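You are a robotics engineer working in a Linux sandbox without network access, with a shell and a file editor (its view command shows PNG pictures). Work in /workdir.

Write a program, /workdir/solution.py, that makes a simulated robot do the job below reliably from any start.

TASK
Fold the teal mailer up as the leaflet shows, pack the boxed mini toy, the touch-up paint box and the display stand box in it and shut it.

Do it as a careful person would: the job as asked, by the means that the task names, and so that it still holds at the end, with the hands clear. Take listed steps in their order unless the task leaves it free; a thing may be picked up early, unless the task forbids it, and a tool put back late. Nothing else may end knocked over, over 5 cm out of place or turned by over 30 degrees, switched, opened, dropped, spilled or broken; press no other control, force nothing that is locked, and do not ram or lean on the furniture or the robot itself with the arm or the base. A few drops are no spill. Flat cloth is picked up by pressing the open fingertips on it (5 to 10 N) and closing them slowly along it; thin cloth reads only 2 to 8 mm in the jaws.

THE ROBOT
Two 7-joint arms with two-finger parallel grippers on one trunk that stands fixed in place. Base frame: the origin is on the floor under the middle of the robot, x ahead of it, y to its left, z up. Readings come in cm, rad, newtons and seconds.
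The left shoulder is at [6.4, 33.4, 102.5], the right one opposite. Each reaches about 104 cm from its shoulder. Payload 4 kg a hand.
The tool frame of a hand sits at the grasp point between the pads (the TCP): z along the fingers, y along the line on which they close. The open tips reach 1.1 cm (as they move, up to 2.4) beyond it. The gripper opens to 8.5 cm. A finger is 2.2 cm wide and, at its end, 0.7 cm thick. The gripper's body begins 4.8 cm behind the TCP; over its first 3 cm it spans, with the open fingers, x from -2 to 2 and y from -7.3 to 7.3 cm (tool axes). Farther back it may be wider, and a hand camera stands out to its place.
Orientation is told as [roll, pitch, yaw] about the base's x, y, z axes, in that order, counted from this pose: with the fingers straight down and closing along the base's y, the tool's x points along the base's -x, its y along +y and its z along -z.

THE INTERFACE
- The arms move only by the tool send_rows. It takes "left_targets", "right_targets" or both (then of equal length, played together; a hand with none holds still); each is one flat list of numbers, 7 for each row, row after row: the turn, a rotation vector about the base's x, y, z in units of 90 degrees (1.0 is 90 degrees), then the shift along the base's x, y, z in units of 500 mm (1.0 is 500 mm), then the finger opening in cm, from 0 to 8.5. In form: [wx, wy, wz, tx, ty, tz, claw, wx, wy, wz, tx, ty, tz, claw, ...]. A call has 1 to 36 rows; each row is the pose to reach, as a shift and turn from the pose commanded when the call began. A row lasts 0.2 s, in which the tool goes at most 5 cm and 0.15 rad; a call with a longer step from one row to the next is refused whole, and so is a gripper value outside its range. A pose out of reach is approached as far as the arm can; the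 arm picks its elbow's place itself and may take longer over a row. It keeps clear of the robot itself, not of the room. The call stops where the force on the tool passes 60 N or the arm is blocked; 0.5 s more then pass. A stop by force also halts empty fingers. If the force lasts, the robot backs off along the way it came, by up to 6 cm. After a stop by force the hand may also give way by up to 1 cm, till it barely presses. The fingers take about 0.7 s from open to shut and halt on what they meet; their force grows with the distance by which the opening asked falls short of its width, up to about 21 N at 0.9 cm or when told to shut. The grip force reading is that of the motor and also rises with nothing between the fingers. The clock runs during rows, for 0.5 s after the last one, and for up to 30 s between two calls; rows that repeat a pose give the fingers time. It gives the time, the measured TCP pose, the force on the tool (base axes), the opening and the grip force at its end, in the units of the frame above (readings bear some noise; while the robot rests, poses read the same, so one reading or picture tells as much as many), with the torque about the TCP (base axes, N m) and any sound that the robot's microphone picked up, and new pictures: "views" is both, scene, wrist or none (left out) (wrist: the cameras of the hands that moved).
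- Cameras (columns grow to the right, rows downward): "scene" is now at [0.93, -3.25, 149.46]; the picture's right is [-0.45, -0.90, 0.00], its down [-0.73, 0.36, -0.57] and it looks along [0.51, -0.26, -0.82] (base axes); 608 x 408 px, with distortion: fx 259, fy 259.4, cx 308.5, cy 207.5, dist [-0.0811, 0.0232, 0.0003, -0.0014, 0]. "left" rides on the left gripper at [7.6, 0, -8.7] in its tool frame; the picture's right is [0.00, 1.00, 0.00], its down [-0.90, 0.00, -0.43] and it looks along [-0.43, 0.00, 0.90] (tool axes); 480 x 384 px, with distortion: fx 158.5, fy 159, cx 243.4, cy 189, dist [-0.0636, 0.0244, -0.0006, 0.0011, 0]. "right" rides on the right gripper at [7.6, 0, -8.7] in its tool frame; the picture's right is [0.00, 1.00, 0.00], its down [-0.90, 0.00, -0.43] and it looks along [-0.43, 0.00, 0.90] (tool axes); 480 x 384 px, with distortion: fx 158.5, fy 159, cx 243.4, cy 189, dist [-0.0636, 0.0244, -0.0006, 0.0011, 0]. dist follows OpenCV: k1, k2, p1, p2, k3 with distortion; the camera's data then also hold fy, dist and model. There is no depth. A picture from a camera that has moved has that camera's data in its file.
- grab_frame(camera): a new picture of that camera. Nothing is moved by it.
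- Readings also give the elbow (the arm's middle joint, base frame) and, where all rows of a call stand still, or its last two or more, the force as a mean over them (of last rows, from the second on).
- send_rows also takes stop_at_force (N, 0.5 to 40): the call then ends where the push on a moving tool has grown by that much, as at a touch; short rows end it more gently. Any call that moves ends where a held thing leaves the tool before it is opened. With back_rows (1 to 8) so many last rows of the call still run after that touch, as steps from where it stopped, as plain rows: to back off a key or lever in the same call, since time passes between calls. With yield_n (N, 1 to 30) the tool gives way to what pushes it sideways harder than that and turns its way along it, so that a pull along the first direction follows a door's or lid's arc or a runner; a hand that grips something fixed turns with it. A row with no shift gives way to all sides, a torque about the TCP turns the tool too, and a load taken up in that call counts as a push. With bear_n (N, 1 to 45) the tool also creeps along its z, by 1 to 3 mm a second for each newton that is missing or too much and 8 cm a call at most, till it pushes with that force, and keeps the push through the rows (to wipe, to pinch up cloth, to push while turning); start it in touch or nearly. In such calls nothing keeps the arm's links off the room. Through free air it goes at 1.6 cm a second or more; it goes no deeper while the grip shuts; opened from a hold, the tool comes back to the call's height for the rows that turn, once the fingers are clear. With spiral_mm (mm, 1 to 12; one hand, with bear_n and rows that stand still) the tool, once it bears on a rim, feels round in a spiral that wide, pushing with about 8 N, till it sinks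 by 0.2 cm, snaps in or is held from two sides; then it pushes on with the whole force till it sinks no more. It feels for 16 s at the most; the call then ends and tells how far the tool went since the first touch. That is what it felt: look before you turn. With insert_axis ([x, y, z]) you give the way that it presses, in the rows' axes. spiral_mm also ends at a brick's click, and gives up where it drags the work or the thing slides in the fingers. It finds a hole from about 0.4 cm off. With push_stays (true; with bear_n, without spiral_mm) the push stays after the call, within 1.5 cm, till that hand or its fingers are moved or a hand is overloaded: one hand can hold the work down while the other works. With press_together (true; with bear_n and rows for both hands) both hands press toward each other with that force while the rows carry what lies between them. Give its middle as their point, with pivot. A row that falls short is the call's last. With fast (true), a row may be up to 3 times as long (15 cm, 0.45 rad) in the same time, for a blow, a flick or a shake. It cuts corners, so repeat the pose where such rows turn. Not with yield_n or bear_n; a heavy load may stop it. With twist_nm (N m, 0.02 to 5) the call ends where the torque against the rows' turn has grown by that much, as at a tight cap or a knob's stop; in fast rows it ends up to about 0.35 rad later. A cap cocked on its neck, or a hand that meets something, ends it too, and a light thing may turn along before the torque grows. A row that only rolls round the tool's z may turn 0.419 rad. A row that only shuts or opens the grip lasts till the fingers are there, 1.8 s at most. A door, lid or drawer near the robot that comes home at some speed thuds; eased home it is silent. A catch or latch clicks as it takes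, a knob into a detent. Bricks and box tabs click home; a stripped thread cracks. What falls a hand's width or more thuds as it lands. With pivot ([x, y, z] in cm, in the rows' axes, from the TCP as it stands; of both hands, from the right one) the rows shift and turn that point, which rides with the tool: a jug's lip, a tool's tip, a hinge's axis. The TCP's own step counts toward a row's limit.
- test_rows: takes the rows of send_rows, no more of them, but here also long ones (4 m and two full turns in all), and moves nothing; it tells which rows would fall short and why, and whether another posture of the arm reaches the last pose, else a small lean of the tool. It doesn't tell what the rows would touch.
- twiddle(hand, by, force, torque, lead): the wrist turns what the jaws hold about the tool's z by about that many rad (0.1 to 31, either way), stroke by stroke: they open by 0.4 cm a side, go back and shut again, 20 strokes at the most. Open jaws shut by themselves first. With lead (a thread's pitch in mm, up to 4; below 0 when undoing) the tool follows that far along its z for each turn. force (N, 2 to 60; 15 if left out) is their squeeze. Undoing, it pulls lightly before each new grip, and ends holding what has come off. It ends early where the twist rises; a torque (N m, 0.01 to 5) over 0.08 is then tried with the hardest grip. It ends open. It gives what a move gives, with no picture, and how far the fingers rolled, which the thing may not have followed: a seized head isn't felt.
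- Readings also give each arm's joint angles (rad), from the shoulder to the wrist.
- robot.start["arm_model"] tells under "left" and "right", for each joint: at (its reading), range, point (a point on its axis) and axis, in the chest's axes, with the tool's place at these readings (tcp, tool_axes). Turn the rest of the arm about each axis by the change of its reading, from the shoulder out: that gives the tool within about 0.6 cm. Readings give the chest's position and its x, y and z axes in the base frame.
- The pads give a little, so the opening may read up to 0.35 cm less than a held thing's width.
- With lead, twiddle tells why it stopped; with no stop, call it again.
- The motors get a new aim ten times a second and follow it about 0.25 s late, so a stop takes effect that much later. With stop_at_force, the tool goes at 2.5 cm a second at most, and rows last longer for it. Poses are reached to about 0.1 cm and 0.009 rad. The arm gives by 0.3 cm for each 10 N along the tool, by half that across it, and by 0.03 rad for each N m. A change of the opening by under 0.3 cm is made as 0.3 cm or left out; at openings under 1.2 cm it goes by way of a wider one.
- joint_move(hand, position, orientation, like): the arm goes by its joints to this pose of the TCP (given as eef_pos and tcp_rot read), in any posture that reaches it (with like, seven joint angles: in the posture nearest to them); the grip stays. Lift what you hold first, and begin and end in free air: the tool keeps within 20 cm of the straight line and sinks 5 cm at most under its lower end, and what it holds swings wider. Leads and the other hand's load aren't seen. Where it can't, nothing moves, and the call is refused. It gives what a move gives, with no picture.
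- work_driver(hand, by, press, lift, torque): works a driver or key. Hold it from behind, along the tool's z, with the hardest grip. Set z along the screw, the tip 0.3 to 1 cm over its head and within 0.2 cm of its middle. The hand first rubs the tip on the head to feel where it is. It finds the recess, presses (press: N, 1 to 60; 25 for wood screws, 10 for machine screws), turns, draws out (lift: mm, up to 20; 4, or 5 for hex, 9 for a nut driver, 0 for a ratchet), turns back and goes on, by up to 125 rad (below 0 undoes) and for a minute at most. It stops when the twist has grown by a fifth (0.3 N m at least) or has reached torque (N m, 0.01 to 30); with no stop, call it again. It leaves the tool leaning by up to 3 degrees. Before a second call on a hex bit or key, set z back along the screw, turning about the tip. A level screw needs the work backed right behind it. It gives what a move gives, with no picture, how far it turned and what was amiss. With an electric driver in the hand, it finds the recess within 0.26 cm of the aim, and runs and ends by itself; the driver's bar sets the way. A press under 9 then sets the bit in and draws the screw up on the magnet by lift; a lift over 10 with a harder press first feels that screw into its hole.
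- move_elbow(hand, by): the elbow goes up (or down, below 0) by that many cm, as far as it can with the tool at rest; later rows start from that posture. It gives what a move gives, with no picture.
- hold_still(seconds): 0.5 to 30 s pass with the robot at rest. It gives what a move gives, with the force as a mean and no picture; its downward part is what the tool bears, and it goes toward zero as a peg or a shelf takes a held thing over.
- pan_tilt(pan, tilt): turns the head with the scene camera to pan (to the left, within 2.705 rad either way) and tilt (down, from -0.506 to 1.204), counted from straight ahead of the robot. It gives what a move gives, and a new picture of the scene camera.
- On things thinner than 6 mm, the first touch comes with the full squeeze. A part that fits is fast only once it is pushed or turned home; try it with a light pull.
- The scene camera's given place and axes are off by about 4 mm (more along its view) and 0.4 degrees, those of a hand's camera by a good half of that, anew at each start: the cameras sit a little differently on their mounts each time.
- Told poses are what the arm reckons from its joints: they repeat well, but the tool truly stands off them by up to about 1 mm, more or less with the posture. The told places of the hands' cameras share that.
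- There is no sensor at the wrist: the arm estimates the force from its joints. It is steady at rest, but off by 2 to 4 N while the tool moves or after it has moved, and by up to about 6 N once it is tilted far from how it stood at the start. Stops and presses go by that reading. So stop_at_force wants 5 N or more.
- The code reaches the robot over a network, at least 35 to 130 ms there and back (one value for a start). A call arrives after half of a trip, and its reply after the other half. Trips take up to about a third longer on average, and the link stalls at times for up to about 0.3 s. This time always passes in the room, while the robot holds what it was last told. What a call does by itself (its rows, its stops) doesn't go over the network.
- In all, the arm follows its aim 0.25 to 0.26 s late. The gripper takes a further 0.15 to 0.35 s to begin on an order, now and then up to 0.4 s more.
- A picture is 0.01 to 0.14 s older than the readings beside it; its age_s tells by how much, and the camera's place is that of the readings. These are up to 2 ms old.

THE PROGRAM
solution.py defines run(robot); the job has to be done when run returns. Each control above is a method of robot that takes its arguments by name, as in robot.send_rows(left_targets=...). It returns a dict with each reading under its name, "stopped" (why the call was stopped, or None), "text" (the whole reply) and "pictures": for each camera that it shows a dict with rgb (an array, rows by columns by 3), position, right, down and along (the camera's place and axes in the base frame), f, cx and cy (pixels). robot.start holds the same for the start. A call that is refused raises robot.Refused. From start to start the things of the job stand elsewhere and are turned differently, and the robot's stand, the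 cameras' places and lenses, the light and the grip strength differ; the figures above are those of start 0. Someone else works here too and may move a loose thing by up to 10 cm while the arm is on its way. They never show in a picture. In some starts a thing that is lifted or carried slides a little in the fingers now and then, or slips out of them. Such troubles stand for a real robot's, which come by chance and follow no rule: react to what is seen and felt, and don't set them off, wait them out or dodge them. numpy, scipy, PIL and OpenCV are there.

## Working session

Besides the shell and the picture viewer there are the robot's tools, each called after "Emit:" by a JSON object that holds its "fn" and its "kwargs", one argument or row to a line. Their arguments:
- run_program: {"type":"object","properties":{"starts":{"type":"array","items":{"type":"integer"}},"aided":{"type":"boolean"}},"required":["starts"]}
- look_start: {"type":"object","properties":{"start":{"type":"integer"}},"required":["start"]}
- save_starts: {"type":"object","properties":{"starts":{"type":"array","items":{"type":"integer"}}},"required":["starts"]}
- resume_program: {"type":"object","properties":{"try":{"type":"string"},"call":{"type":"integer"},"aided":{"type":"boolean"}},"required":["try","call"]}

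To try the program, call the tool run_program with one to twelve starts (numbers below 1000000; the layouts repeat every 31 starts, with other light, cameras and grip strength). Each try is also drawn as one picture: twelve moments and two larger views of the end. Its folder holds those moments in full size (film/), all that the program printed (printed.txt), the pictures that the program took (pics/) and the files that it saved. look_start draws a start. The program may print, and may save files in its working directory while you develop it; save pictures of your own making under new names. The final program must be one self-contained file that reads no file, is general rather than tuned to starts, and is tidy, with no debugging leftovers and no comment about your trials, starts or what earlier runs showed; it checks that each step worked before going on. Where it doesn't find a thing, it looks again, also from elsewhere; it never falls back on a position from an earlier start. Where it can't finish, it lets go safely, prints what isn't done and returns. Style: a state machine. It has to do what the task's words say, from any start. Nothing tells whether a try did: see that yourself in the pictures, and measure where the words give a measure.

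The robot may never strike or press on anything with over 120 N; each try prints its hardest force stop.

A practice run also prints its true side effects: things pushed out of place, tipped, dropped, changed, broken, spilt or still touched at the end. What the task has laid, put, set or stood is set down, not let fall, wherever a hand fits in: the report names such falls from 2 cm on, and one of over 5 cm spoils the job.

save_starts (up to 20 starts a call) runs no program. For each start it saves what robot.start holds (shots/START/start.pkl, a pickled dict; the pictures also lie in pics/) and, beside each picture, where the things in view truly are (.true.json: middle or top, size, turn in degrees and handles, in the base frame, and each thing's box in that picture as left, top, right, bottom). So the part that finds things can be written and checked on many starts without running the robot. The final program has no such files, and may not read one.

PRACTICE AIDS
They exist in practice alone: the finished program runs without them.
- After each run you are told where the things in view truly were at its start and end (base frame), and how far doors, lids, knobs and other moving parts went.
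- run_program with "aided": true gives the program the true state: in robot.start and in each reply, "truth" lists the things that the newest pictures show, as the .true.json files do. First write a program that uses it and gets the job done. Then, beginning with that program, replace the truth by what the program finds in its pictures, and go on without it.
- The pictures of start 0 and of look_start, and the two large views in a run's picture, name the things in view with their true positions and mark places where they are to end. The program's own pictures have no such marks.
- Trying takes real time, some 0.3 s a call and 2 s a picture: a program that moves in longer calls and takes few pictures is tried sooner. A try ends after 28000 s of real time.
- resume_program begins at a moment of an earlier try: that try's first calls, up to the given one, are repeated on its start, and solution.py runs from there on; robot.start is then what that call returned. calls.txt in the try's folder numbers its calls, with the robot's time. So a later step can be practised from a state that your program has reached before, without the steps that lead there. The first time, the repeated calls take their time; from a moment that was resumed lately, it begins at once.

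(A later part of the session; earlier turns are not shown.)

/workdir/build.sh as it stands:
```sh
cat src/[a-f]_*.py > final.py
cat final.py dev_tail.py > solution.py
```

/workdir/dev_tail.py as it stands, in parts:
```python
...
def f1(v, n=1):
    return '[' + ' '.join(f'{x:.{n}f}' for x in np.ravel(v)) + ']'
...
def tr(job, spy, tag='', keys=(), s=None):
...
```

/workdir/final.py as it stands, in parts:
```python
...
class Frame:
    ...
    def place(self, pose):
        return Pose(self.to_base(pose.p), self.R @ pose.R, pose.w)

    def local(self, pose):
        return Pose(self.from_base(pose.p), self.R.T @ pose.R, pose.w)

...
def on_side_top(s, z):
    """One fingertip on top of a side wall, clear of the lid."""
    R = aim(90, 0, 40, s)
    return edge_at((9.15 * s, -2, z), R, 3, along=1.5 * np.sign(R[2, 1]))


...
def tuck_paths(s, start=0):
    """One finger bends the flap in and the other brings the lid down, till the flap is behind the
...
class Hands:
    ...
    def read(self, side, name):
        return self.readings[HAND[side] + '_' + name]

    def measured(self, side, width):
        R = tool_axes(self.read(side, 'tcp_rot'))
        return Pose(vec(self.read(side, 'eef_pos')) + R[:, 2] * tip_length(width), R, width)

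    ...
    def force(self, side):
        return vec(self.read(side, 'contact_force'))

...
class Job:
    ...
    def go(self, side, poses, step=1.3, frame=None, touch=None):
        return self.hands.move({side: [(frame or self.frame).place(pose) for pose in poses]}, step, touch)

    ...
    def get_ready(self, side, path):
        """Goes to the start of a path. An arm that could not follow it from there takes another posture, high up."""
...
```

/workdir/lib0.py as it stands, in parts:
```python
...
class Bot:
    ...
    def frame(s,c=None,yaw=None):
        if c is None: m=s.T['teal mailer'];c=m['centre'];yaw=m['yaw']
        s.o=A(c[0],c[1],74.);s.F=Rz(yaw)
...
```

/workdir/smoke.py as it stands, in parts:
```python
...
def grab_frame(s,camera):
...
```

```bash
cd /workdir; cat lg.py; cat dev_tail.py; ls runs | tail -15
```

```text
# python3 lg.py RUN [from to]  : state summary, or calls in range
import sys,glob,re
for r in sys.argv[1].split(','):
    d=(glob.glob(f'runs/{r}')+glob.glob(f'runs/{r}_*'))[0];L=open(d+'/log.txt').read().splitlines();print('#',d)
    if len(sys.argv)==2:
        for l in L:
            if not l.startswith('  ') or ('stopped' in l and not re.search(r'>lift .*held thing',l)) or 'REFUSED' in l or 'ELBOW' in l or l.startswith('  File'): print(re.sub(r' err\[-?0.[0-2] -?0.[0-2]\] -?0.\d| fit0.9\d| [fb]e[RL]=0/-\d+| t[RL]=90/8\d|; the commanded.*| t\d+(?= M)','',l)[:170])
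    else:
        a,b=int(sys.argv[2]),int(sys.argv[3]);n=0
        for l in L:
            m=re.match(r'  (\d+) ',l)
            if m: n=int(m[1])
            if a<=n<=b and ('stand_by' not in l or 'stopped' in l or len(sys.argv)>4): print(re.sub(r'^(  \d+ )\w+>?',r'\1',l).replace('approach>travel','go')[:190])


# ================================================================ DEVELOPMENT ONLY
import base64, pickle, time, traceback
RESUME = None
STOP_AT = None
#HOOK
LOG = open('log.txt', 'w')
def log(*a):
    print(*a, file=LOG, flush=True)
def f1(v, n=1):
    return '[' + ' '.join(f'{x:.{n}f}' for x in np.ravel(v)) + ']'
TRUE = {'front': 'front wall', 'back': 'back wall', 'lid': 'lid', 'flap': 'lid flap'}
for _s in SIDES:
    for _a, _b in (('front ear', 'front ear'), ('back ear', 'back ear'), ('outer', 'outer wall'), ('top', 'wall top'), ('inner', 'inner wall'), ('wing', 'lid wing')):
        TRUE[_a, _s] = HAND[_s] + ' ' + _b
def short(k):
    return k if isinstance(k, str) else ''.join(w[0] for w in k[0].split()) + 'RL'[k[1] < 0]
JOINTS = []
class Spy:
    def __init__(s, robot, n):
        s._r, s.start, s.Refused, s.n, s.truth, s.job, s.t = robot, robot.start, robot.Refused, n, {}, None, 0
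        s.see(robot.start)
    def see(s, r):
        s.t = r.get('time_s', s.t)
        for t in r.get('truth') or []:
            s.truth[t['name']] = dict(t, n=s.n)
    def __getattr__(s, name):
        f = getattr(s._r, name)
        def call(**k):
            who = '>'.join(x.name for x in traceback.extract_stack()[:-1] if x.name not in ('run', '<module>', 'wrapped', 'go', 'move') and x.filename == traceback.extract_stack()[-1].filename)
            try:
                r = f(**k)
            except s.Refused as e:
                log('   REFUSED', who, e); raise
            if name == 'test_rows':
                s.n += 1
                if 'fall short' in r['text']: log('?? ', s.n, who, r['text'][:170])
                return r
            s.n += 1; s.see(r)
            if name != 'grab_frame':
                o = f'  {s.n} {who}'
                for h in HAND.values():
                    if h + '_targets' in k or name != 'send_rows':
                        R = tool_axes(r[h + '_tcp_rot']); w = r[h + '_gripper_width']; p = vec(r[h + '_eef_pos']) + R[:, 2] * tip_length(w)
                        fr = s.job.frame if s.job and s.job.frame else Frame(0, 0, 0)
                        o += f" {h[0]}{len(k.get(h + '_targets', [])) // 7} p{f1(fr.from_base(p))} F{f1(vec(r[h + '_contact_force']) @ fr.R, 0)} w{w:.2f}" + (f" g{r[h + '_gripper_force']}" if w > 3 and r[h + '_gripper_force'] > .25 else "")
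                        q = vec(r[h + '_joint angles'])
                        JOINTS.append((s.n, h, q))
                        if s.job and s.job.table and s.job.table.gap(vec(r[h + '_elbow'])) < 12: o += ' ELBOW%.0f' % s.job.table.gap(vec(r[h + '_elbow']))
                        if (np.abs(q) > (2.9, 2.1, 2.9, 2.45, 2.9, 1.95, 2.9)).any(): o += ' Q' + f1(q)
                log(o, *([r['stopped']] if r['stopped'] else []), *[l for l in r['text'].splitlines() if l.startswith('heard')])
            return r
        return call
def report(job, spy):
    if not job.frame: return ''
    o = f'M({job.frame.x:.1f} {job.frame.y:.1f} {job.frame.yaw:.0f})'
    m = spy.truth.get('teal mailer')
    if m and m['n'] > spy.n - 6:
        o += f" err{f1((vec(job.frame.x, job.frame.y, 0) - (*m['centre'][:2], 0)) @ job.frame.R[:, :2])} {wrap(job.frame.yaw - m['yaw']):.1f}" + (f" tilt{m['tilt']}" if m['tilt'] else '')
    for k, name in TRUE.items():
        t = spy.truth.get('teal mailer ' + name) or (spy.truth.get('teal mailer tuck flap') if k == 'flap' else None)
        est = job.angles.get(k, 0); tr = t['now'] if t and t['n'] > spy.n - 6 else None
        if k in job.loose or (tr is not None and abs(tr - est) > 9):
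            o += f' {short(k)}={est:.0f}' + (f'/{tr:.0f}' if tr is not None else '')
    for k, it in job.items.items():
        t = spy.truth.get(k)
        if t and t['n'] > spy.n - 6 and job.state in ('survey', 'clear the way', 'pack'):
            o += f" {k.split()[-2]}{f1(it.frame.origin[:2] - t['centre'][:2])}{wrap(2 * (it.frame.yaw - t['yaw'])) / 2:.0f}"
    for k in job.packed:
        t = spy.truth.get(k)
        if t and m and job.state in ('pack', 'lid place'):
            o += f" {k.split()[-2]}@{f1(Frame(*m['centre'][:2], m['yaw']).from_base(t['centre']))}{wrap(2 * (t['yaw'] - m['yaw'])) / 2:.0f}"
    return o
def freeze(x):
    if isinstance(x, Frame): return ('#F', x.x, x.y, x.yaw)
    if isinstance(x, Table): return ('#T', freeze(x.__dict__))
    if isinstance(x, Pose): return ('#P', [freeze(v) for v in x])
    if isinstance(x, Found): return ('#I', [freeze(v) for v in x])
    if isinstance(x, Counter): return ('#C', dict(x))
    if isinstance(x, dict): return {k: freeze(v) for k, v in x.items()}
    if isinstance(x, list): return [freeze(v) for v in x]
    if isinstance(x, tuple): return tuple(freeze(v) for v in x)
    return x
def thaw(x):
    if isinstance(x, tuple) and x and isinstance(x[0], str) and x[0].startswith('#'):
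        if x[0] == '#F': return Frame(*x[1:])
        if x[0] == '#C': return Counter(x[1])
        if x[0] == '#T':
            t = Table.__new__(Table); t.__dict__ = thaw(x[1]); return t
        return {'#P': Pose, '#I': Found}[x[0]](*thaw(x[1]))
    if isinstance(x, dict): return {k: thaw(v) for k, v in x.items()}
    if isinstance(x, list): return [thaw(v) for v in x]
    if isinstance(x, tuple): return tuple(thaw(v) for v in x)
    return x
def tr(job, spy, tag='', keys=(), s=None):
    n = spy.n; get = lambda k: spy.truth.get('teal mailer ' + TRUE[k]) or spy.truth.get('teal mailer tuck flap' * (k == 'flap')) or {'n': -1}
    for c in CAMERAS:
        spy.grab_frame(camera=c)
        if all(get(k)['n'] > n for k in keys): break
    g = lambda k: get(k)['now'] if get(k)['n'] > n else np.nan
    m = spy.truth['teal mailer']; fr = Frame(*m['centre'][:2], m['yaw'])
    o = f'{tag:8s} {spy.n} d{f1(job.frame.from_base(fr.origin)[:2])}{wrap(fr.yaw - job.frame.yaw):.1f} ' + ' '.join(f'{short(k)}={g(k):.1f}' for k in keys)
    if m['tilt']: o += f" tilt{m['tilt']}"
    if s:
        a = np.cumsum([g((k, s)) for k in SHUT_SIDE]); tip = vec(9.3, .125) + sum(l * vec(cos(x), sin(x)) for l, x in zip((6.35, .65, 6.22), a))
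        h = job.hands; o += f" tip{f1(tip, 2)} F{f1(h.force(s) @ job.frame.R, 0)} w{h.read(s, 'gripper_width'):.2f} clicks{h.clicks}"
    print(o); log(o)
class Halt(BaseException): pass
def run(robot):
    memory = pickle.loads(base64.b64decode(RESUME)) if RESUME else None
    spy = Spy(robot, memory['n'] if memory else 0)
    if memory: spy.start = memory['start']
    job = spy.job = Job(spy); first = {k: v for k, v in spy.start.items() if k not in ('pictures', 'truth')}; saved = {}; t0 = time.time()
    if memory:
        job.__dict__.update(thaw(memory['job'])); job.tries[job.state] -= 1
        job.hands.sent, job.hands.readings, job.hands.clicks = thaw(memory['sent']), memory['readings'], memory['clicks']
        job.planner = Planner(job.hands.arms, job.table)
    if 'experiment' in globals():
        spy.n = AT_CALL; job.hands.readings = dict(robot.start)
        job.hands.sent = {s: job.hands.measured(s, (lambda w: 0 if w < 1.1 else min(w, 8.5))(job.hands.read(s, 'gripper_width'))) for s in SIDES}
        try: experiment(job, spy)
        except Exception: print(traceback.format_exc()[-700:])
        if not globals().get('GO_ON'): return
    if memory and job.state == 'ears': job.look()
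    trail = []
    def wrapper(name, f):
        def wrapped():
            saved[spy.n] = saved.get(spy.n) or dict(n=spy.n, start=first, sent=freeze(job.hands.sent), clicks=job.hands.clicks,
                readings={k: v for k, v in job.hands.readings.items() if k not in ('pictures', 'truth')},
                job=freeze({k: v for k, v in job.__dict__.items() if k not in ('robot', 'hands', 'states', 'planner', 'seen')}))
            pickle.dump(saved, open('ckpt.pkl', 'wb'))
            if name == STOP_AT: raise Halt
            n = spy.n
            try:
                return f()
            except Exception as e:
                log('!!', name, spy.n, repr(e)); raise
            finally:
                if spy.n > n:
                    log(f'== {name} {n}-{spy.n} t{spy.t:.0f}', report(job, spy)); trail.append(f'{name[:6]}{n}')
        return wrapped
    job.states = {k: wrapper(k, f) for k, f in job.states.items()}
    try:
        job.run()
    except Halt:
        pass
    except Exception:
        print(traceback.format_exc()[-700:]); log(traceback.format_exc())
    pickle.dump(JOINTS, open('joints.pkl', 'wb'))
    log('real %.0f s' % (time.time() - t0))
066_start49
067_start49
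068_start49
069_start101
069_start104
069_start105
069_start106
069_start111
069_start112
069_start114
069_start93
069_start94
069_start95
069_start96
069_start98
```

```bash
cd /workdir; python3 lg.py 069_start104 395 425 all | cut -c1-260
```

```text
# runs/069_start104
  395  l4 p[-3.5 -1.4 23.2] F[-4 1 4] w4.00
  396 stand_by>travel>follow l23 p[-19.0 11.1 17.0] F[-0 -0 1] w0.00
  397 release_front_wall r10 p[3.7 -6.6 10.0] F[-2 -3 -1] w4.48
  398 look>stand_by>travel>follow r13 p[14.0 -16.9 16.9] F[-3 -5 -1] w0.00
== flap 380-401 t888 M(47.4 -29.8 -82) err[-0.0 0.1] -0.3 flap=54/51
  402 go>follow l18 p[-10.5 -1.7 10.2] F[-1 -0 1] w3.01
  403 go>follow l2 p[-10.3 -2.0 10.1] F[-1 -1 1] w3.01
  405 approach>get_ready>travel>follow l17 p[-10.3 -2.0 7.1] F[-1 -0 1] w3.01
  406  l5 p[-10.2 -1.9 5.4] F[-2 -3 12] w3.08 g2.8
  407 tuck>get_ready>travel>follow r33 p[3.0 8.6 25.0] F[-1 -0 -2] w5.99
  409 tuck r24 p[3.0 -1.1 10.9] F[-0 4 19] w6.64 g28.2
  410 tuck r10 p[3.0 -1.9 10.0] F[-0 -5 36] w8.80 g28.6
  411 tuck r10 p[3.0 -3.9 8.2] F[4 8 30] w8.71 g19.8
  412 tuck>wait r0 p[2.9 -3.9 8.2] F[4 8 30] w8.71 g19.7 l0 p[-10.2 -1.9 5.4] F[-2 -2 12] w3.08 g3.0
  413 lift r3 p[3.0 -5.7 13.8] F[-1 -2 -2] w7.92 stopped in row 3 (right hand): the held thing left the tool; the commanded pose is now the measured one
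  414 lift r1 p[3.0 -5.6 14.0] F[-1 -2 -2] w7.92
  415 lift l3 p[-10.0 -2.2 12.6] F[-2 0 2] w3.01
  416 look>stand_by>travel>make_way>follow r13 p[4.9 -10.1 27.0] F[-1 -2 -1] w0.00
  417 look>stand_by>travel>follow l23 p[-18.8 10.7 17.5] F[-1 -0 -0] w0.00
  418 look>stand_by>travel>follow r10 p[14.1 -16.8 17.0] F[-2 -4 -0] w0.00
== shut 401-421 t941 M(45.3 -30.3 -88) err[-0.1 -0.1] 0.3 lid=34/33 flap=58/60
  422 go>follow l18 p[-11.9 0.4 12.0] F[-0 -1 2] w3.01
  423 go>follow l5 p[-10.0 -2.2 10.7] F[-2 -1 2] w3.01
  425 approach>get_ready>travel>follow l3 p[-10.0 -2.1 7.6] F[-2 -2 1] w3.01
```

```bash
cd /workdir; for r in 069_start98 069_start105 069_start106 069_start112 069_start93 069_start94 069_start95 069_start96 069_start101 069_start114; do echo $r; grep -E "^== (wings|flap|shut)|tuck " runs/$r/log.txt | head -9 | cut -c1-190; done
```

```text
069_start98
== wings 375-396 t835 M(53.1 -11.6 -76) err[0.0 0.1] -1.7 wR=73/84 wL=2/1
== wings 396-423 t902 M(53.2 -11.7 -76) err[0.0 0.2] 0.1 wR=80/84 wL=92/83
== flap 423-446 t948 M(53.2 -11.7 -76) err[-0.1 0.2] -0.4 flap=52/52
  458 shut>tuck r24 p[3.0 -2.3 9.4] F[1 -2 9] w5.40 g3.2
  459 shut>tuck r10 p[3.0 -2.7 7.3] F[-1 -1 4] w6.12 g0.9
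  460 shut>tuck r10 p[3.0 -5.7 5.6] F[1 4 4] w8.08 g1.2
== shut 446-471 t1004 M(53.2 -11.7 -76) err[0.0 0.1] -0.3 lid=90/91 flap=90/89
069_start105
== wings 363-381 t867 M(48.5 -30.9 -83) err[-0.0 0.2] -1.3 wR=91/82 wL=10/1
== wings 381-398 t904 M(48.5 -31.2 -85) err[-0.0 0.1] -1.8 wR=85/82 wL=83/80
== flap 398-414 t941 M(48.5 -31.2 -85) err[-0.1 -0.0] 0.2 flap=54/51
  436 shut>tuck r24 p[3.1 -1.1 10.5] F[3 12 20] w5.72 g12.9
  437 shut>tuck r10 p[3.2 -1.4 11.1] F[2 -3 8] w7.68 g1.0 stopped in row 7 (right hand): the force on the tool passed its limit at 60 N (the readings are from after the stop); the commanded 
== shut 428-437 t1006 M(48.5 -31.3 -86) err[-0.3 2.1] 11.0 lid=0/22 flap=57/110
== shut 449-450 t1030 M(39.4 -38.1 -141) err[1.1 0.2] -2.5 tilt10 lid=17/12 flap=35/63
== shut 460-461 t1050 M(40.0 -37.6 -138) err[0.1 0.2] 0.6 lid=15/13 flap=58/63
  474 shut>tuck r20 p[2.8 -1.7 9.7] F[3 7 21] w5.52 g6.4
069_start106
== wings 371-388 t790 M(53.6 -5.5 -74) err[-0.0 0.4] 0.1 wR=83/82 wL=4/1
== wings 388-405 t824 M(53.9 -5.3 -74) err[-0.1 0.4] 0.1 wR=82/81 wL=89/83
== flap 405-427 t872 M(53.9 -5.3 -74) err[-0.0 0.3] 0.1 flap=50/52
  435 shut>tuck r24 p[2.9 -2.2 9.5] F[-1 -2 6] w5.32 g3.9
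  436 shut>tuck r10 p[2.9 -2.7 7.4] F[-1 -5 7] w6.12 g4.1
  437 shut>tuck r10 p[3.0 -5.6 5.7] F[-1 1 5] w8.13 g2.6
== shut 427-446 t926 M(53.9 -5.2 -74) err[0.1 0.2] -0.1 lid=90/90 flap=90/90
069_start112
== wings 532-560 t1185 M(43.2 28.0 -115) err[-0.0 0.2] 0.3 wR=83/84 wL=2
== wings 569-597 t1250 M(43.2 28.0 -115) err[-0.1 0.1] 0.3 wR=83/83 wL=83/82
== flap 606-636 t1314 M(43.2 28.0 -115) err[-0.0 0.2] 0.3 flap=54/51
  655 shut>tuck l24 p[-3.0 -2.4 9.2] F[-0 -2 1] w5.47 g1.6
  656 shut>tuck l10 p[-3.0 -2.7 7.4] F[-1 -3 4] w6.27 g3.8
  657 shut>tuck l10 p[-2.9 -5.6 5.6] F[0 2 2] w8.09 g1.5
== shut 645-667 t1384 M(43.1 28.1 -114) err[-0.0 0.1] 0.9 lid=90/90 flap=90/90
069_start93
== wings 462-481 t1029 M(53.0 -16.4 -74) err[-0.1 0.3] -0.3 wR=79/83 wL=2/1
== wings 481-503 t1088 M(53.1 -16.4 -75) err[-0.1 0.3] -1.0 wR=78/83 wL=87/82
== flap 503-529 t1157 M(53.2 -16.4 -76) err[-0.1 0.1] -1.4 flap=50/52
  545 shut>tuck r24 p[3.0 -2.2 9.3] F[-0 -1 3] w5.28 g5.2
  546 shut>tuck r10 p[3.0 -2.8 7.2] F[2 -1 2] w6.12 g0.3
  547 shut>tuck r10 p[2.9 -5.5 6.0] F[1 0 8] w8.21 g4.4
== shut 529-560 t1240 M(52.7 -17.5 -80) err[-0.1 0.0] -0.2 lid=57/55 flap=49/52
== shut 560-580 t1278 M(52.9 -17.5 -81) err[-0.1 0.3] -0.7
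== flap 580-603 t1325 M(53.0 -17.5 -82) err[-0.1 0.2] -0.6 flap=59/60
069_start94
== wings 350-368 t768 M(54.8 1.9 -73) err[0.1 0.5] -0.0 wR=87/82 wL=4/1
== wings 368-386 t803 M(55.2 2.0 -72) err[-0.0 0.4] 1.0 wR=87/82 wL=94/83
== flap 386-408 t847 M(55.0 2.0 -71) err[-0.0 0.0] 0.8 flap=54/51 wL=94/83
  418 shut>tuck l24 p[-3.0 -2.4 9.3] F[-0 -2 4] w5.36 g2.0
  419 shut>tuck l10 p[-3.0 -2.7 7.6] F[-3 -2 8] w5.91 g5.1
  420 shut>tuck l10 p[-3.0 -5.6 5.7] F[-2 3 4] w8.12 g2.0
== shut 408-430 t914 M(55.1 2.1 -73) err[-0.0 0.1] -0.6 lid=90/89 flap=90/91
069_start95
== wings 359-376 t785 M(52.4 -4.8 -70) err[0.0 0.4] 0.8 wR=84/82 wL=1/1
== wings 376-393 t821 M(52.6 -4.7 -69) err[0.0 0.4] 0.5 wR=84/82 wL=92/84
== flap 393-415 t868 M(52.4 -4.6 -70) err[-0.0 0.1] 0.2 flap=51/51
  422 shut>tuck l24 p[-3.0 -2.5 9.3] F[1 -4 6] w5.32 g2.0
  423 shut>tuck l10 p[-3.0 -2.8 7.3] F[2 -3 4] w6.08 g1.9
  424 shut>tuck l10 p[-3.0 -5.7 5.6] F[4 2 7] w8.08 g1.3
== shut 415-433 t917 M(52.4 -4.6 -70) err[-0.0 0.1] 0.3 lid=91/91 flap=91/89
069_start96
== wings 399-416 t873 M(53.6 -6.4 -74) err[0.1 0.4] 0.5 wR=81/82 wL=4/1
== wings 416-433 t906 M(53.9 -6.3 -74) err[0.0 0.4] -0.4 wR=80/81 wL=87/83
== flap 433-455 t954 M(53.8 -6.3 -74) err[0.1 0.0] -0.1 flap=52/51
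  463 shut>tuck r24 p[3.0 -2.0 9.3] F[-3 0 2] w4.60 g5.4
  464 shut>tuck r10 p[3.0 -2.8 7.4] F[-1 -6 6] w5.96 g5.3
  465 shut>tuck r10 p[3.0 -5.7 5.6] F[-2 -1 3] w8.08 g1.4
== shut 455-474 t1007 M(53.8 -6.3 -74) err[0.1 0.1] 0.7 lid=90/90 flap=90/89
069_start101
== wings 368-385 t795 M(53.4 -4.7 -72) err[0.1 0.3] 0.2 wR=85/82 wL=4/1
== wings 385-402 t829 M(53.5 -4.8 -72) err[0.2 0.3] 0.1 wR=85/82 wL=91/82
== flap 402-423 t872 M(53.4 -4.7 -71) err[0.1 0.1] 0.7 flap=52/51
  431 shut>tuck l24 p[-2.9 -2.5 9.4] F[1 -2 4] w5.29 g3.4
  432 shut>tuck l10 p[-3.0 -2.8 7.3] F[-0 -1 4] w5.99 g2.5
  433 shut>tuck l10 p[-2.9 -5.8 5.6] F[-1 2 1] w8.05 g1.1
== shut 423-443 t920 M(53.4 -4.7 -72) err[-0.0 0.1] 0.3 lid=90/91 flap=90/89
069_start114
== wings 288-305 t642 M(52.6 -2.2 -75) err[0.1 0.4] 1.2 wR=86/82 wL=3/1
== wings 305-322 t674 M(52.7 -2.0 -74) err[0.1 0.4] 0.6 wR=85/82 wL=90/84
== flap 322-343 t720 M(52.7 -2.1 -74) err[0.1 0.0] 1.3 flap=53/51
  350 shut>tuck l24 p[-3.0 -2.3 9.4] F[1 -3 5] w5.33 g4.5
  351 shut>tuck l10 p[-3.0 -2.8 7.2] F[2 -2 2] w6.04 g1.5
  352 shut>tuck l10 p[-3.0 -5.7 5.5] F[-1 -1 2] w8.04 g1.4
== shut 343-361 t766 M(52.8 -2.0 -74) err[0.0 0.1] 0.6 lid=90/91 flap=90/89
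```

```bash
cd /workdir; python3 lg.py 069_start104 | tail -32; ls runs/069_start104 runs/069_start104/film; cat pn.py; cat mv.py
```

```text
== overhang 56-68 M(36.8 -50.1 -76)
== back crease 68-87 M(36.7 -50.0 -76) back=29/29
== front wall 87-102 M(37.6 -50.2 -69) front=85/80 back=28/29
== work place 102-116 M(47.4 -29.5 -80) front=84/80 back=28/29
== back wall 116-132 M(46.9 -29.7 -78) front=84/80 back=87/86
== back wall 132-148 M(46.9 -29.7 -78) front=80/77 back=93/92
== ears 148-169 M(46.9 -29.5 -78) front=76/74 back=82/82 feL=10/-1
== ears 169-190 M(46.8 -29.6 -78) front=79/74 back=80/80
== side walls 190-231 M(47.0 -29.6 -79) err[-0.1 0.3] -0.4 wR=-2/0 wL=5/1
== side walls 231-263 M(47.0 -29.7 -79) wR=-0/0 wL=3/1
== pack 263-289 M(47.0 -29.8 -79) wR=1/0 wL=3/1 paint[-0.0 -0.4]2 mini[-0.1 0.3]-2 stand@[4.9 0.5 1.1]5
== pack 289-316 M(47.0 -29.8 -79) wR=1/0 wL=2/1 mini[-0.1 0.3]-2 stand@[5.0 0.5 1.1]5 paint@[-4.8 0.3 1.2]-2
  338 pack>set_in>put_down r5 p[-0.0 0.1 1.7] F[-0 -2 1] w4.19 g2.1 stopped in row 5 (right hand): the force on the tool changed by as much as was asked
== pack 316-341 M(47.0 -29.6 -80) wR=-0/0 wL=3/1 paint@[-4.9 0.3 1.2]-2 stand@[5.0 0.5 1.1]5 mini@[-0.1 0.1 1.6]-1
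== pack 341-345 M(47.0 -29.6 -79) wR=1/0 wL=3/1 mini@[-0.1 0.1 1.6]-1 paint@[-4.9 0.3 1.2]-2 stand@[5.0 0.5 1.1]5
== wings 345-363 M(47.2 -29.6 -80) err[-0.1 0.4] -1.1 wR=89/83 wL=10/1
== wings 363-380 M(47.4 -29.6 -82) err[-0.0 0.3] -1.7 wR=89/83 wL=83/82
== flap 380-401 M(47.4 -29.8 -82) flap=54/51
== shut 401-421 M(45.3 -30.3 -88) lid=34/33 flap=58/60
== shut 421-438 M(48.1 -29.6 -76)
!! lid place 442 Trouble('the mailer has moved')
== lid place 438-442 M(48.1 -29.6 -76) err[0.0 -1.8] -5.6 flap=40/52 mini@[-0.1 0.0 1.6]-1 paint@[-5.0 0.3 1.2]-2 stand@[4.9 0.4 1.1]5
!! lid place 454 Trouble('the mailer has moved')
== lid place 450-454 M(50.1 -28.9 -70) err[0.0 -2.0] -5.0 flap=40/56 mini@[-0.1 0.0 1.6]0 paint@[-5.0 0.4 1.2]-2 stand@[5.0 0.5 1.1]6
!! flap 473 Trouble('the flap is not in the fingers')
== flap 462-473 M(52.1 -28.1 -64) err[-3.0 -0.2] -0.3 flap=40/73
  494 shut>tuck r10 p[3.3 -2.2 11.2] F[0 -5 6] w8.05 g0.9 stopped in row 4 (right hand): the force on the tool passed its limit at 65 N (the readings are from after the s
!! shut 494 Trouble('stopped in row 4 (right hand): the force on the tool passed its limit at 65 N (the readings are from after the stop)
== shut 484-494 M(53.6 -30.3 -64) err[-0.1 2.3] 9.5 lid=19/24 flap=40/99 wR=89/64
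== shut 505-521 M(52.5 -31.3 -70) flap=40/54 wR=89/68
== flap 521-543 M(52.6 -31.3 -70) flap=60/59 wR=89/68
real 3670 s
runs/069_start104:
calls.txt
ckpt.pkl
film
film.png
joints.pkl
log.txt
pics
printed.txt
solution.py

runs/069_start104/film:
00_0s.png
01_102s.png
02_185s.png
03_362s.png
04_530s.png
05_647s.png
06_811s.png
07_941s.png
08_1004s.png
09_1071s.png
10_1121s.png
11_1192s.png
# python3 pn.py RUN:CALL ... [z= c=] -> v.png  (pictures by call number)
import sys,os
from PIL import Image
def picname(run,n):
    G=[int(l.split()[0]) for l in open(f'runs/{run}/calls.txt') if 'grab_frame' in l];P=sorted((f[:-4] for f in os.listdir(f'runs/{run}/pics') if f.endswith('.png') and not f.startswith('000')),key=lambda f:int(f.split('_')[0]))
    return dict(zip(G[-len(P):],P))[n]
if __name__=='__main__':
    a=[x.split(':') for x in sys.argv[1:] if '=' not in x];o=dict(x.split('=') for x in sys.argv[1:] if '=' in x);z=float(o.get('z',1))
    N=[(r,picname(r,int(n))) for r,n in a];print(N);ims=[Image.open(f'runs/{r}/pics/{n}.png') for r,n in N]
    if 'c' in o: ims=[m.crop(eval(o['c'])) for m in ims]
    ims=[m.resize((int(m.width*z),int(m.height*z)),Image.LANCZOS) for m in ims];n=int(o.get('n',2 if len(ims)==4 else 3));w=max(m.width for m in ims);h=max(m.height for m in ims)
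    out=Image.new('RGB',(w*min(n,len(ims)),h*(-(-len(ims)//n))))
    for i,m in enumerate(ims): out.paste(m,(w*(i%n),h*(i//n)))
    out.save('v.png')
# python3 mv.py RUN name name ... [z=ZOOM] [c=x0,y0,x1,y1] -> v.png
import sys,glob
from PIL import Image
a=[x for x in sys.argv[2:] if '=' not in x];o=dict(x.split('=') for x in sys.argv[2:] if '=' in x);z=float(o.get('z',1))
d=glob.glob('runs/'+sys.argv[1]+'*')[0];ims=[Image.open(glob.glob(f'{d}/pics/{n}*.png')[0]) for n in a]
if 'c' in o: ims=[m.crop(eval(o['c'])) for m in ims]
ims=[m.resize((int(m.width*z),int(m.height*z)),Image.LANCZOS) for m in ims];n=int(o.get('n',2 if len(ims)==4 else 3));w=max(m.width for m in ims);h=max(m.height for m in ims)
out=Image.new('RGB',(w*min(n,len(ims)),h*(-(-len(ims)//n))))
for i,m in enumerate(ims): out.paste(m,(w*(i%n),h*(i//n)))
out.save('v.png')
```

```bash
cd /workdir; grep -n grab_frame runs/069_start104/calls.txt | awk '$1 ~ /:(39[0-9]|4[0-2][0-9])$/' | cut -c1-80; python3 pn.py 069_start104:399 069_start104:400 069_start104:401 069_start104:419 069_start104:420 069_start104:421 z=1.0; cat res.py; ls tmp | tail -40
```

```text
399:399 888.3 s grab_frame
400:400 888.5 s grab_frame
401:401 888.5 s grab_frame
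404:404 895.1 s grab_frame
419:419 940.8 s grab_frame
420:420 940.9 s grab_frame
421:421 941.0 s grab_frame
424:424 948.4 s grab_frame
[('069_start104', '432_scene'), ('069_start104', '433_right'), ('069_start104', '434_left'), ('069_start104', '452_scene'), ('069_start104', '453_right'), ('069_start104', '454_left')]
# python3 res.py RUN CALL [STOP_STATE|x:FILE] : builds solution.py for resume;  python3 res.py - [STOP] plain dev build
import sys,glob,pickle,base64,os
os.system('sh build.sh');s=open('solution.py').read();h=''
if sys.argv[1]!='-':
    d=(glob.glob(f'runs/{sys.argv[1]}')+glob.glob(f'runs/{sys.argv[1]}_*'))[0];c=pickle.load(open(glob.glob(d+'/**/ckpt.pkl',recursive=True)[0],'rb'));n=int(sys.argv[2]);m=c[max(k for k in c if k<=n)]
    h=f"RESUME={base64.b64encode(pickle.dumps(m))!r}\nAT_CALL={n}\n";print(d,m['n'],m['job']['state']);rest=sys.argv[3:]
else: rest=sys.argv[2:]
for a in rest:
    h+=open(a[2:]).read()+'\n' if a.startswith('x:') else f'STOP_AT={a!r}\n'
open('solution.py','w').write(s.replace('#HOOK',h))
m_0
m_1
m_10
m_11
m_12
m_13
m_14
m_15
m_16
m_17
m_18
m_19
m_2
m_20
m_21
m_22
m_23
m_24
m_25
m_26
m_27
m_28
m_29
m_3
m_30
m_4
m_5
m_6
m_7
m_8
m_9
mall.txt
q.py
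s11
s19
s19.pkl
s19.py
src_ctx10
v.png
x.py
```

View /workdir/v.png

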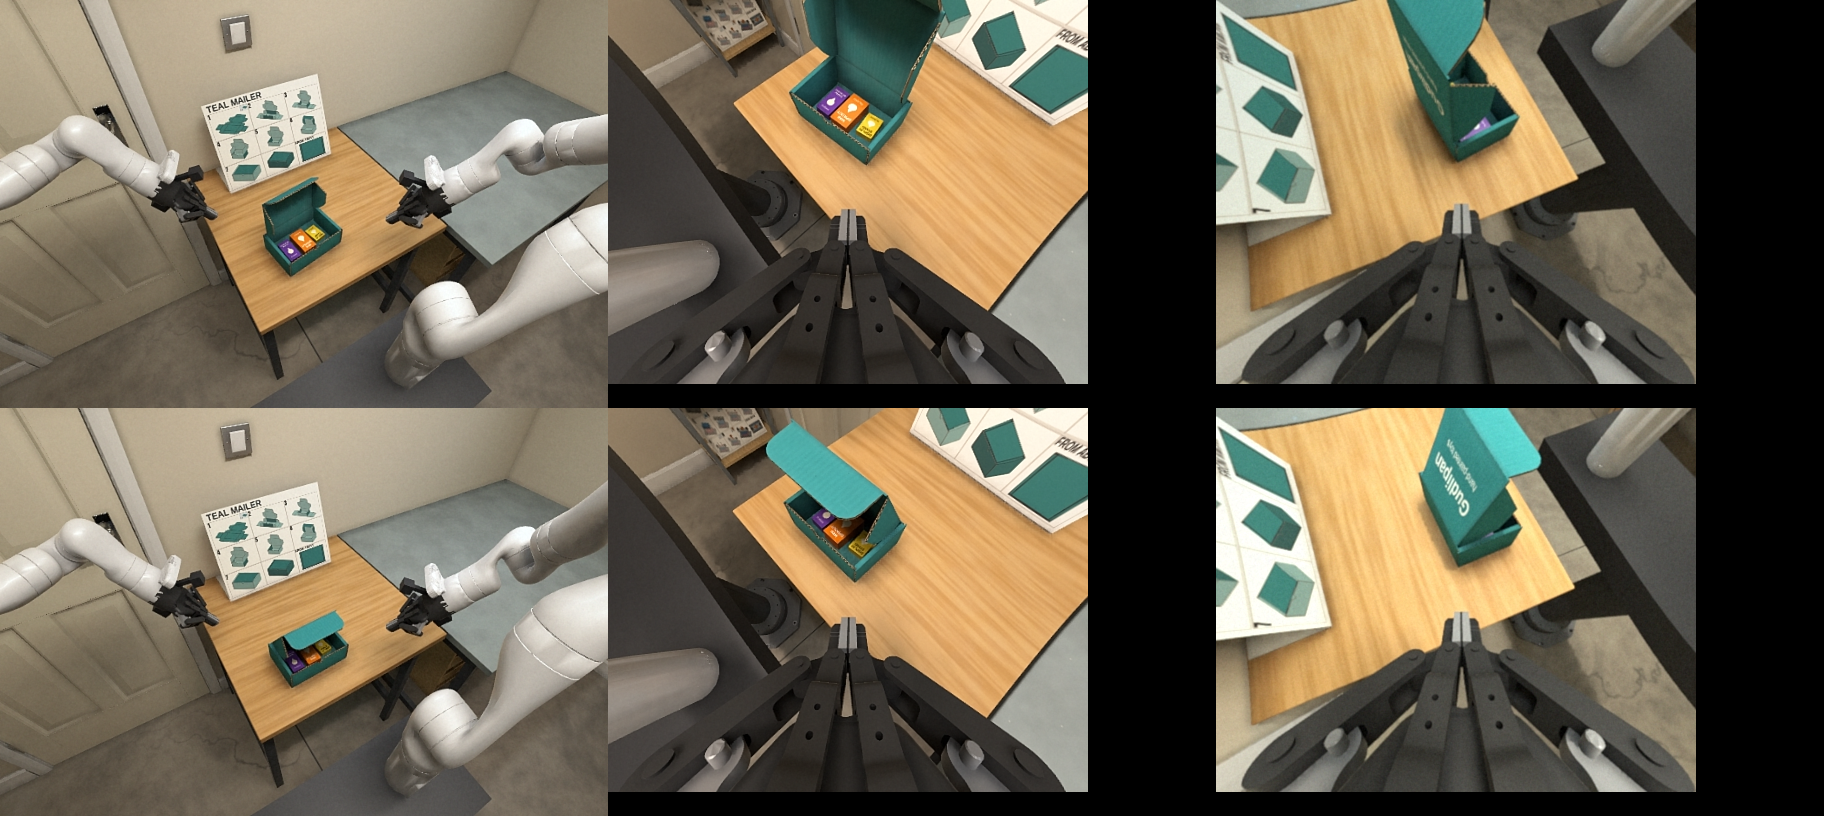

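```bash
cd /workdir; cat > tmp/x1.py <<'E'
def experiment(job, spy):
    s = 1; h = job.hands
    h.sent[-1] = job.frame.place(on_side_top(-1, 5.7))
    lowering, entering, pressing = tuck_paths(s, 0)
    h.sent[1] = job.frame.place(lowering[0])
    K = ('lid', 'flap', ('wing', 1), ('wing', -1), 'front', 'back')
    def show(tag):
        tr(job, spy, tag, K)
        p = job.frame.local(h.measured(s, h.read(s, 'gripper_width'))); c = job.frame.local(h.sent[s])
        print('     p', f1(p.p), 'cmd', f1(c.p), 'w %.2f/%.2f' % (p.w, c.w), 'g', h.read(s, 'gripper_force'), 'F', f1(h.force(s) @ job.frame.R, 0), 'FL', f1(h.force(-s) @ job.frame.R, 0))
    show('start')
    for i, p in enumerate(lowering[1:]):
        job.go(s, [p], 1.0)
        if i >= 4: show(f'low{i}')
    spy.grab_frame(camera='right'); spy.grab_frame(camera='left')
    for i, p in enumerate(entering[:2]):
        job.go(s, [p], 0.4); show(f'ent{i}')
E
python3 res.py 069_start104 407 x:tmp/x1.py
```

```text
runs/069_start104 401 flap
```

Emit:
{"fn": "resume_program", "kwargs": {
  "try": "runs/069_start104",
  "call": 407,
  "aided": true
}}

```text
start 104: the program ran to its end; ended at 924 s after 37 calls; force stops 0; side effects: mailer lid is still touched; mailer flap is still touched; mailer left roll is still touched; picture: runs/070_start104/film.png
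truly, at the start (base frame, cm): teal mailer middle [44.8, -46.8, 74.1], turned -102.0 degrees; boxed mini toy middle [63.2, -27.3, 75.3], turned -119.0 degrees; teal mailer inside top [45.2, -46.8, 74.3], turned -102.0 degrees; touch-up paint box middle [55.1, -70.1, 74.9], turned -132.0 degrees; display stand box middle [78.4, -65.7, 74.8], turned -155.0 degrees; teal mailer left inner wall middle [48.7, -27.7, 74.1], turned to 0.0 degrees (shut 90.0, open 0.0); teal mailer right back ear middle [51.4, -60.1, 74.1], turned to 0.0 degrees (shut 90.0, open 0.0); teal mailer right outer wall middle [42.3, -59.0, 74.1], turned to 0.0 degrees (shut 90.0, open 0.0); teal mailer left wall top middle [48.0, -31.1, 74.1], turned to 0.0 degrees (shut 90.0, open 0.0); teal mailer back wall middle [53.9, -48.6, 74.1], turned to -0.0 degrees (shut 90.0, open 0.0); teal mailer right wall top middle [41.6, -62.4, 74.1], turned to 0.0 degrees (shut 90.0, open 0.0); teal mailer right lid wing middle [60.9, -60.8, 74.1], turned to 0.0 degrees (shut 90.0, open 0.0); teal mailer right inner wall middle [40.9, -65.8, 74.1], turned to 0.0 degrees (shut 90.0, open 0.0); teal mailer lid middle [62.9, -50.5, 74.1], turned to -0.0 degrees (shut 90.0, open 0.0); teal mailer left outer wall middle [47.3, -34.5, 74.1], turned to 0.0 degrees (shut 90.0, open 0.0); teal mailer right front ear middle [33.5, -56.4, 74.1], turned to -0.0 degrees (shut 90.0, open 0.0)
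truly, at the end (base frame, cm): teal mailer middle [47.3, -29.8, 74.1], turned -82.0 degrees; touch-up paint box middle [46.9, -25.1, 75.2], turned -83.0 degrees; teal mailer left wall top middle [46.0, -20.9, 80.4], turned to 94.1 degrees (shut 90.0, open 0.0); teal mailer left lid wing middle [45.7, -21.7, 80.3], turned to 88.3 degrees (shut 90.0, open 0.0); teal mailer tuck flap middle [42.1, -30.6, 81.7], turned to 106.6 degrees (shut 90.0, open 0.0); teal mailer left outer wall middle [46.0, -20.5, 77.3], turned to 89.6 degrees (shut 90.0, open 0.0); teal mailer lid middle [47.8, -29.7, 82.5], turned to 70.0 degrees (shut 90.0, open 0.0); teal mailer left front ear middle [42.6, -21.4, 77.2], turned to 89.6 degrees (shut 90.0, open 0.0); teal mailer left inner wall middle [46.1, -21.2, 77.3], turned to 85.6 degrees (shut 90.0, open 0.0); teal mailer right wall top middle [48.6, -38.7, 80.4], turned to 93.8 degrees (shut 90.0, open 0.0); teal mailer front wall middle [41.2, -30.7, 77.3], turned to 90.0 degrees (shut 90.0, open 0.0); teal mailer right front ear middle [45.3, -39.2, 77.2], turned to 89.5 degrees (shut 90.0, open 0.0); teal mailer right inner wall middle [48.6, -38.3, 77.3], turned to 85.5 degrees (shut 90.0, open 0.0); teal mailer right outer wall middle [48.7, -39.0, 77.3], turned to 89.6 degrees (shut 90.0, open 0.0); teal mailer back wall middle [53.4, -28.9, 77.3], turned to 90.0 degrees (shut 90.0, open 0.0); mailer leaflet middle [86.7, -39.7, 88.2], turned -89.0 degrees
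truly, parts that move: teal mailer left inner wall turns from 90 (shut) to 0 (open) degrees: 0 at the start, 0 to 100.8 on the way, 85.6 at the end; teal mailer right back ear turns from 90 (shut) to 0 (open) degrees: 0 at the start, -54.3 to 142.2 on the way, 89.5 at the end; teal mailer right outer wall turns from 90 (shut) to 0 (open) degrees: 0 at the start, 0 to 90.3 on the way, 89.6 at the end; teal mailer left wall top turns from 90 (shut) to 0 (open) degrees: 0 at the start, -0.4 to 96 on the way, 94.1 at the end; teal mailer back wall turns from 90 (shut) to 0 (open) degrees: -0 at the start, -0 to 155.2 on the way, 90 at the end; teal mailer right wall top turns from 90 (shut) to 0 (open) degrees: 0 at the start, -0.5 to 97.8 on the way, 93.8 at the end; teal mailer right lid wing turns from 90 (shut) to 0 (open) degrees: 0 at the start, 0 to 140.2 on the way, 87.3 at the end; teal mailer right inner wall turns from 90 (shut) to 0 (open) degrees: 0 at the start, 0 to 101.7 on the way, 85.5 at the end
start    408 d[-0.0 -0.2]0.3 lid=0.7 flap=51.2 wR=81.1 wL=83.1 front=90.0 back=89.4
     p [3.0 8.6 25.1] cmd [3.0 8.6 25.0] w 6.08/6.00 g 0.0 F [-3 -1 -1] FL [-3 1 10]
low4     416 d[-0.0 -0.2]0.3 lid=7.0 flap=102.1 wR=81.1 wL=83.1 front=90.0 back=91.0
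     p [3.0 3.0 17.0] cmd [3.0 3.0 17.0] w 4.55/4.50 g 0.9 F [-2 -1 2] FL [-3 1 10]
low5     418 d[-0.0 -0.2]0.3 lid=9.5 flap=109.3 wR=81.1 wL=83.1 front=90.0 back=91.2
     p [3.0 2.3 16.4] cmd [3.0 2.3 16.2] w 3.44/3.27 g 3.8 F [-1 -1 4] FL [-2 1 10]
low6     420 d[-0.0 -0.2]0.3 lid=20.1 flap=112.0 wR=81.1 wL=83.1 front=90.0 back=91.2
     p [3.0 0.8 15.3] cmd [3.0 0.7 15.1] w 3.44/3.48 g 3.6 F [-2 -1 3] FL [-2 1 10]
low7     422 d[-0.0 -0.2]0.3 lid=29.0 flap=111.0 wR=83.4 wL=85.3 front=90.0 back=91.2
     p [3.0 -0.5 13.9] cmd [3.0 -0.5 13.6] w 4.09/3.86 g 2.9 F [-2 -3 5] FL [-2 1 10]
low8     426 d[-0.0 -0.2]0.3 lid=40.3 flap=112.2 wR=nan wL=88.2 front=90.0 back=91.2
     p [3.0 -1.5 12.1] cmd [3.0 -1.4 11.9] w 4.61/4.49 g 2.9 F [-1 -2 3] FL [-3 1 10]
low9     430 d[-0.0 -0.2]0.3 lid=50.2 flap=113.1 wR=nan wL=88.6 front=90.0 back=90.9
     p [3.0 -1.9 10.5] cmd [3.0 -1.8 10.3] w 5.36/5.16 g 3.3 F [-2 -3 6] FL [-2 1 10]
low10    434 d[-0.0 -0.2]0.3 lid=58.9 flap=113.9 wR=nan wL=88.7 front=90.0 back=90.7
     p [3.0 -2.3 9.3] cmd [3.0 -2.2 9.2] w 5.36/5.28 g 3.0 F [-0 -7 3] FL [-3 1 10]
ent0     440 d[-0.0 -0.2]0.3 lid=64.9 flap=111.9 wR=nan wL=88.6 front=90.0 back=90.3
     p [3.0 -2.5 8.6] cmd [3.0 -2.4 8.5] w 5.36/5.46 g 3.4 F [-2 -4 3] FL [-2 1 10]
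ent1     444 d[0.0 -0.1]0.3 lid=70.0 flap=106.6 wR=nan wL=88.3 front=90.0 back=90.0
     p [3.1 -2.7 7.9] cmd [3.0 -2.6 7.8] w 5.72/5.64 g 2.2 F [0 -5 2] FL [-2 1 10]
```

```bash
cd /workdir; cat > tmp/x1.py <<'E'
def experiment(job, spy):
    s = 1; h = job.hands
    h.sent[-1] = job.frame.place(on_side_top(-1, 5.7))
    lowering, entering, pressing = tuck_paths(s, 0)
    h.sent[1] = job.frame.place(lowering[0])
    K = ('lid', 'flap', ('wing', 1), ('wing', -1), 'front', 'back')
    def show(tag):
        tr(job, spy, tag, K)
        p = job.frame.local(h.measured(s, h.read(s, 'gripper_width'))); c = job.frame.local(h.sent[s])
        print('     p', f1(p.p), 'cmd', f1(c.p), 'w %.2f/%.2f' % (p.w, c.w), 'g', h.read(s, 'gripper_force'), 'F', f1(h.force(s) @ job.frame.R, 0), 'FL', f1(h.force(-s) @ job.frame.R, 0))
    job.get_ready(s, lowering + entering + pressing)
    job.go(s, lowering[1:], 1.0)
    show('low')
    spy.grab_frame(camera='right'); spy.grab_frame(camera='left')
E
python3 res.py 069_start104 407 x:tmp/x1.py
```

```text
runs/069_start104 401 flap
```

Emit:
{"fn": "resume_program", "kwargs": {
  "try": "runs/069_start104",
  "call": 407,
  "aided": true
}}

```text
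start 104: the program ran to its end; ended at 913 s after 7 calls; force stops 0; side effects: mailer lid is still touched; mailer flap is still touched; mailer left roll is still touched; picture: runs/071_start104/film.png
truly, at the start (base frame, cm): teal mailer middle [44.8, -46.8, 74.1], turned -102.0 degrees; boxed mini toy middle [63.2, -27.3, 75.3], turned -119.0 degrees; teal mailer inside top [45.2, -46.8, 74.3], turned -102.0 degrees; touch-up paint box middle [55.1, -70.1, 74.9], turned -132.0 degrees; display stand box middle [78.4, -65.7, 74.8], turned -155.0 degrees; teal mailer left inner wall middle [48.7, -27.7, 74.1], turned to 0.0 degrees (shut 90.0, open 0.0); teal mailer right back ear middle [51.4, -60.1, 74.1], turned to 0.0 degrees (shut 90.0, open 0.0); teal mailer right outer wall middle [42.3, -59.0, 74.1], turned to 0.0 degrees (shut 90.0, open 0.0); teal mailer left wall top middle [48.0, -31.1, 74.1], turned to 0.0 degrees (shut 90.0, open 0.0); teal mailer back wall middle [53.9, -48.6, 74.1], turned to -0.0 degrees (shut 90.0, open 0.0); teal mailer right wall top middle [41.6, -62.4, 74.1], turned to 0.0 degrees (shut 90.0, open 0.0); teal mailer right lid wing middle [60.9, -60.8, 74.1], turned to 0.0 degrees (shut 90.0, open 0.0); teal mailer right inner wall middle [40.9, -65.8, 74.1], turned to 0.0 degrees (shut 90.0, open 0.0); teal mailer lid middle [62.9, -50.5, 74.1], turned to -0.0 degrees (shut 90.0, open 0.0); teal mailer left outer wall middle [47.3, -34.5, 74.1], turned to 0.0 degrees (shut 90.0, open 0.0); teal mailer right front ear middle [33.5, -56.4, 74.1], turned to -0.0 degrees (shut 90.0, open 0.0)
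truly, at the end (base frame, cm): teal mailer middle [47.2, -29.8, 74.1], turned -82.0 degrees; boxed mini toy middle [47.4, -29.9, 75.6], turned 98.0 degrees; touch-up paint box middle [46.8, -25.0, 75.2], turned -83.0 degrees; teal mailer left wall top middle [46.0, -20.9, 80.4], turned to 94.2 degrees (shut 90.0, open 0.0); teal mailer left lid wing middle [45.8, -21.6, 81.6], turned to 88.6 degrees (shut 90.0, open 0.0); teal mailer tuck flap middle [42.7, -30.4, 83.8], turned to 111.5 degrees (shut 90.0, open 0.0); teal mailer left outer wall middle [45.9, -20.5, 77.3], turned to 90.2 degrees (shut 90.0, open 0.0); teal mailer lid middle [48.2, -29.6, 83.5], turned to 58.9 degrees (shut 90.0, open 0.0); teal mailer left inner wall middle [46.0, -21.2, 77.3], turned to 85.6 degrees (shut 90.0, open 0.0); teal mailer right wall top middle [48.5, -38.7, 80.4], turned to 93.8 degrees (shut 90.0, open 0.0); teal mailer front wall middle [41.1, -30.6, 77.3], turned to 90.0 degrees (shut 90.0, open 0.0); teal mailer right inner wall middle [48.4, -38.3, 77.3], turned to 85.5 degrees (shut 90.0, open 0.0); teal mailer back wall middle [53.3, -28.9, 77.3], turned to 90.3 degrees (shut 90.0, open 0.0); mailer leaflet middle [86.7, -39.7, 88.2], turned -89.0 degrees
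truly, parts that move: teal mailer left inner wall turns from 90 (shut) to 0 (open) degrees: 0 at the start, 0 to 85.6 on the way, 85.6 at the end; teal mailer right back ear turns from 90 (shut) to 0 (open) degrees: 0 at the start, 0 to 0 on the way, 0 at the end; teal mailer right outer wall turns from 90 (shut) to 0 (open) degrees: 0 at the start, 0 to 89.6 on the way, 89.6 at the end; teal mailer left wall top turns from 90 (shut) to 0 (open) degrees: 0 at the start, 0 to 94.2 on the way, 94.2 at the end; teal mailer back wall turns from 90 (shut) to 0 (open) degrees: -0 at the start, -0 to 90.3 on the way, 90.3 at the end; teal mailer right wall top turns from 90 (shut) to 0 (open) degrees: 0 at the start, 0 to 93.9 on the way, 93.8 at the end; teal mailer right lid wing turns from 90 (shut) to 0 (open) degrees: 0 at the start, 0 to 88.3 on the way, 88.3 at the end; teal mailer right inner wall turns from 90 (shut) to 0 (open) degrees: 0 at the start, 0 to 85.5 on the way, 85.5 at the end
low      412 d[-0.0 -0.2]0.3 lid=58.9 flap=111.5 wR=88.3 wL=88.6 front=90.0 back=90.3
     p [3.0 -2.3 9.4] cmd [3.0 -2.2 9.2] w 5.44/5.28 g 4.2 F [-2 -4 6] FL [-2 2 10]
```

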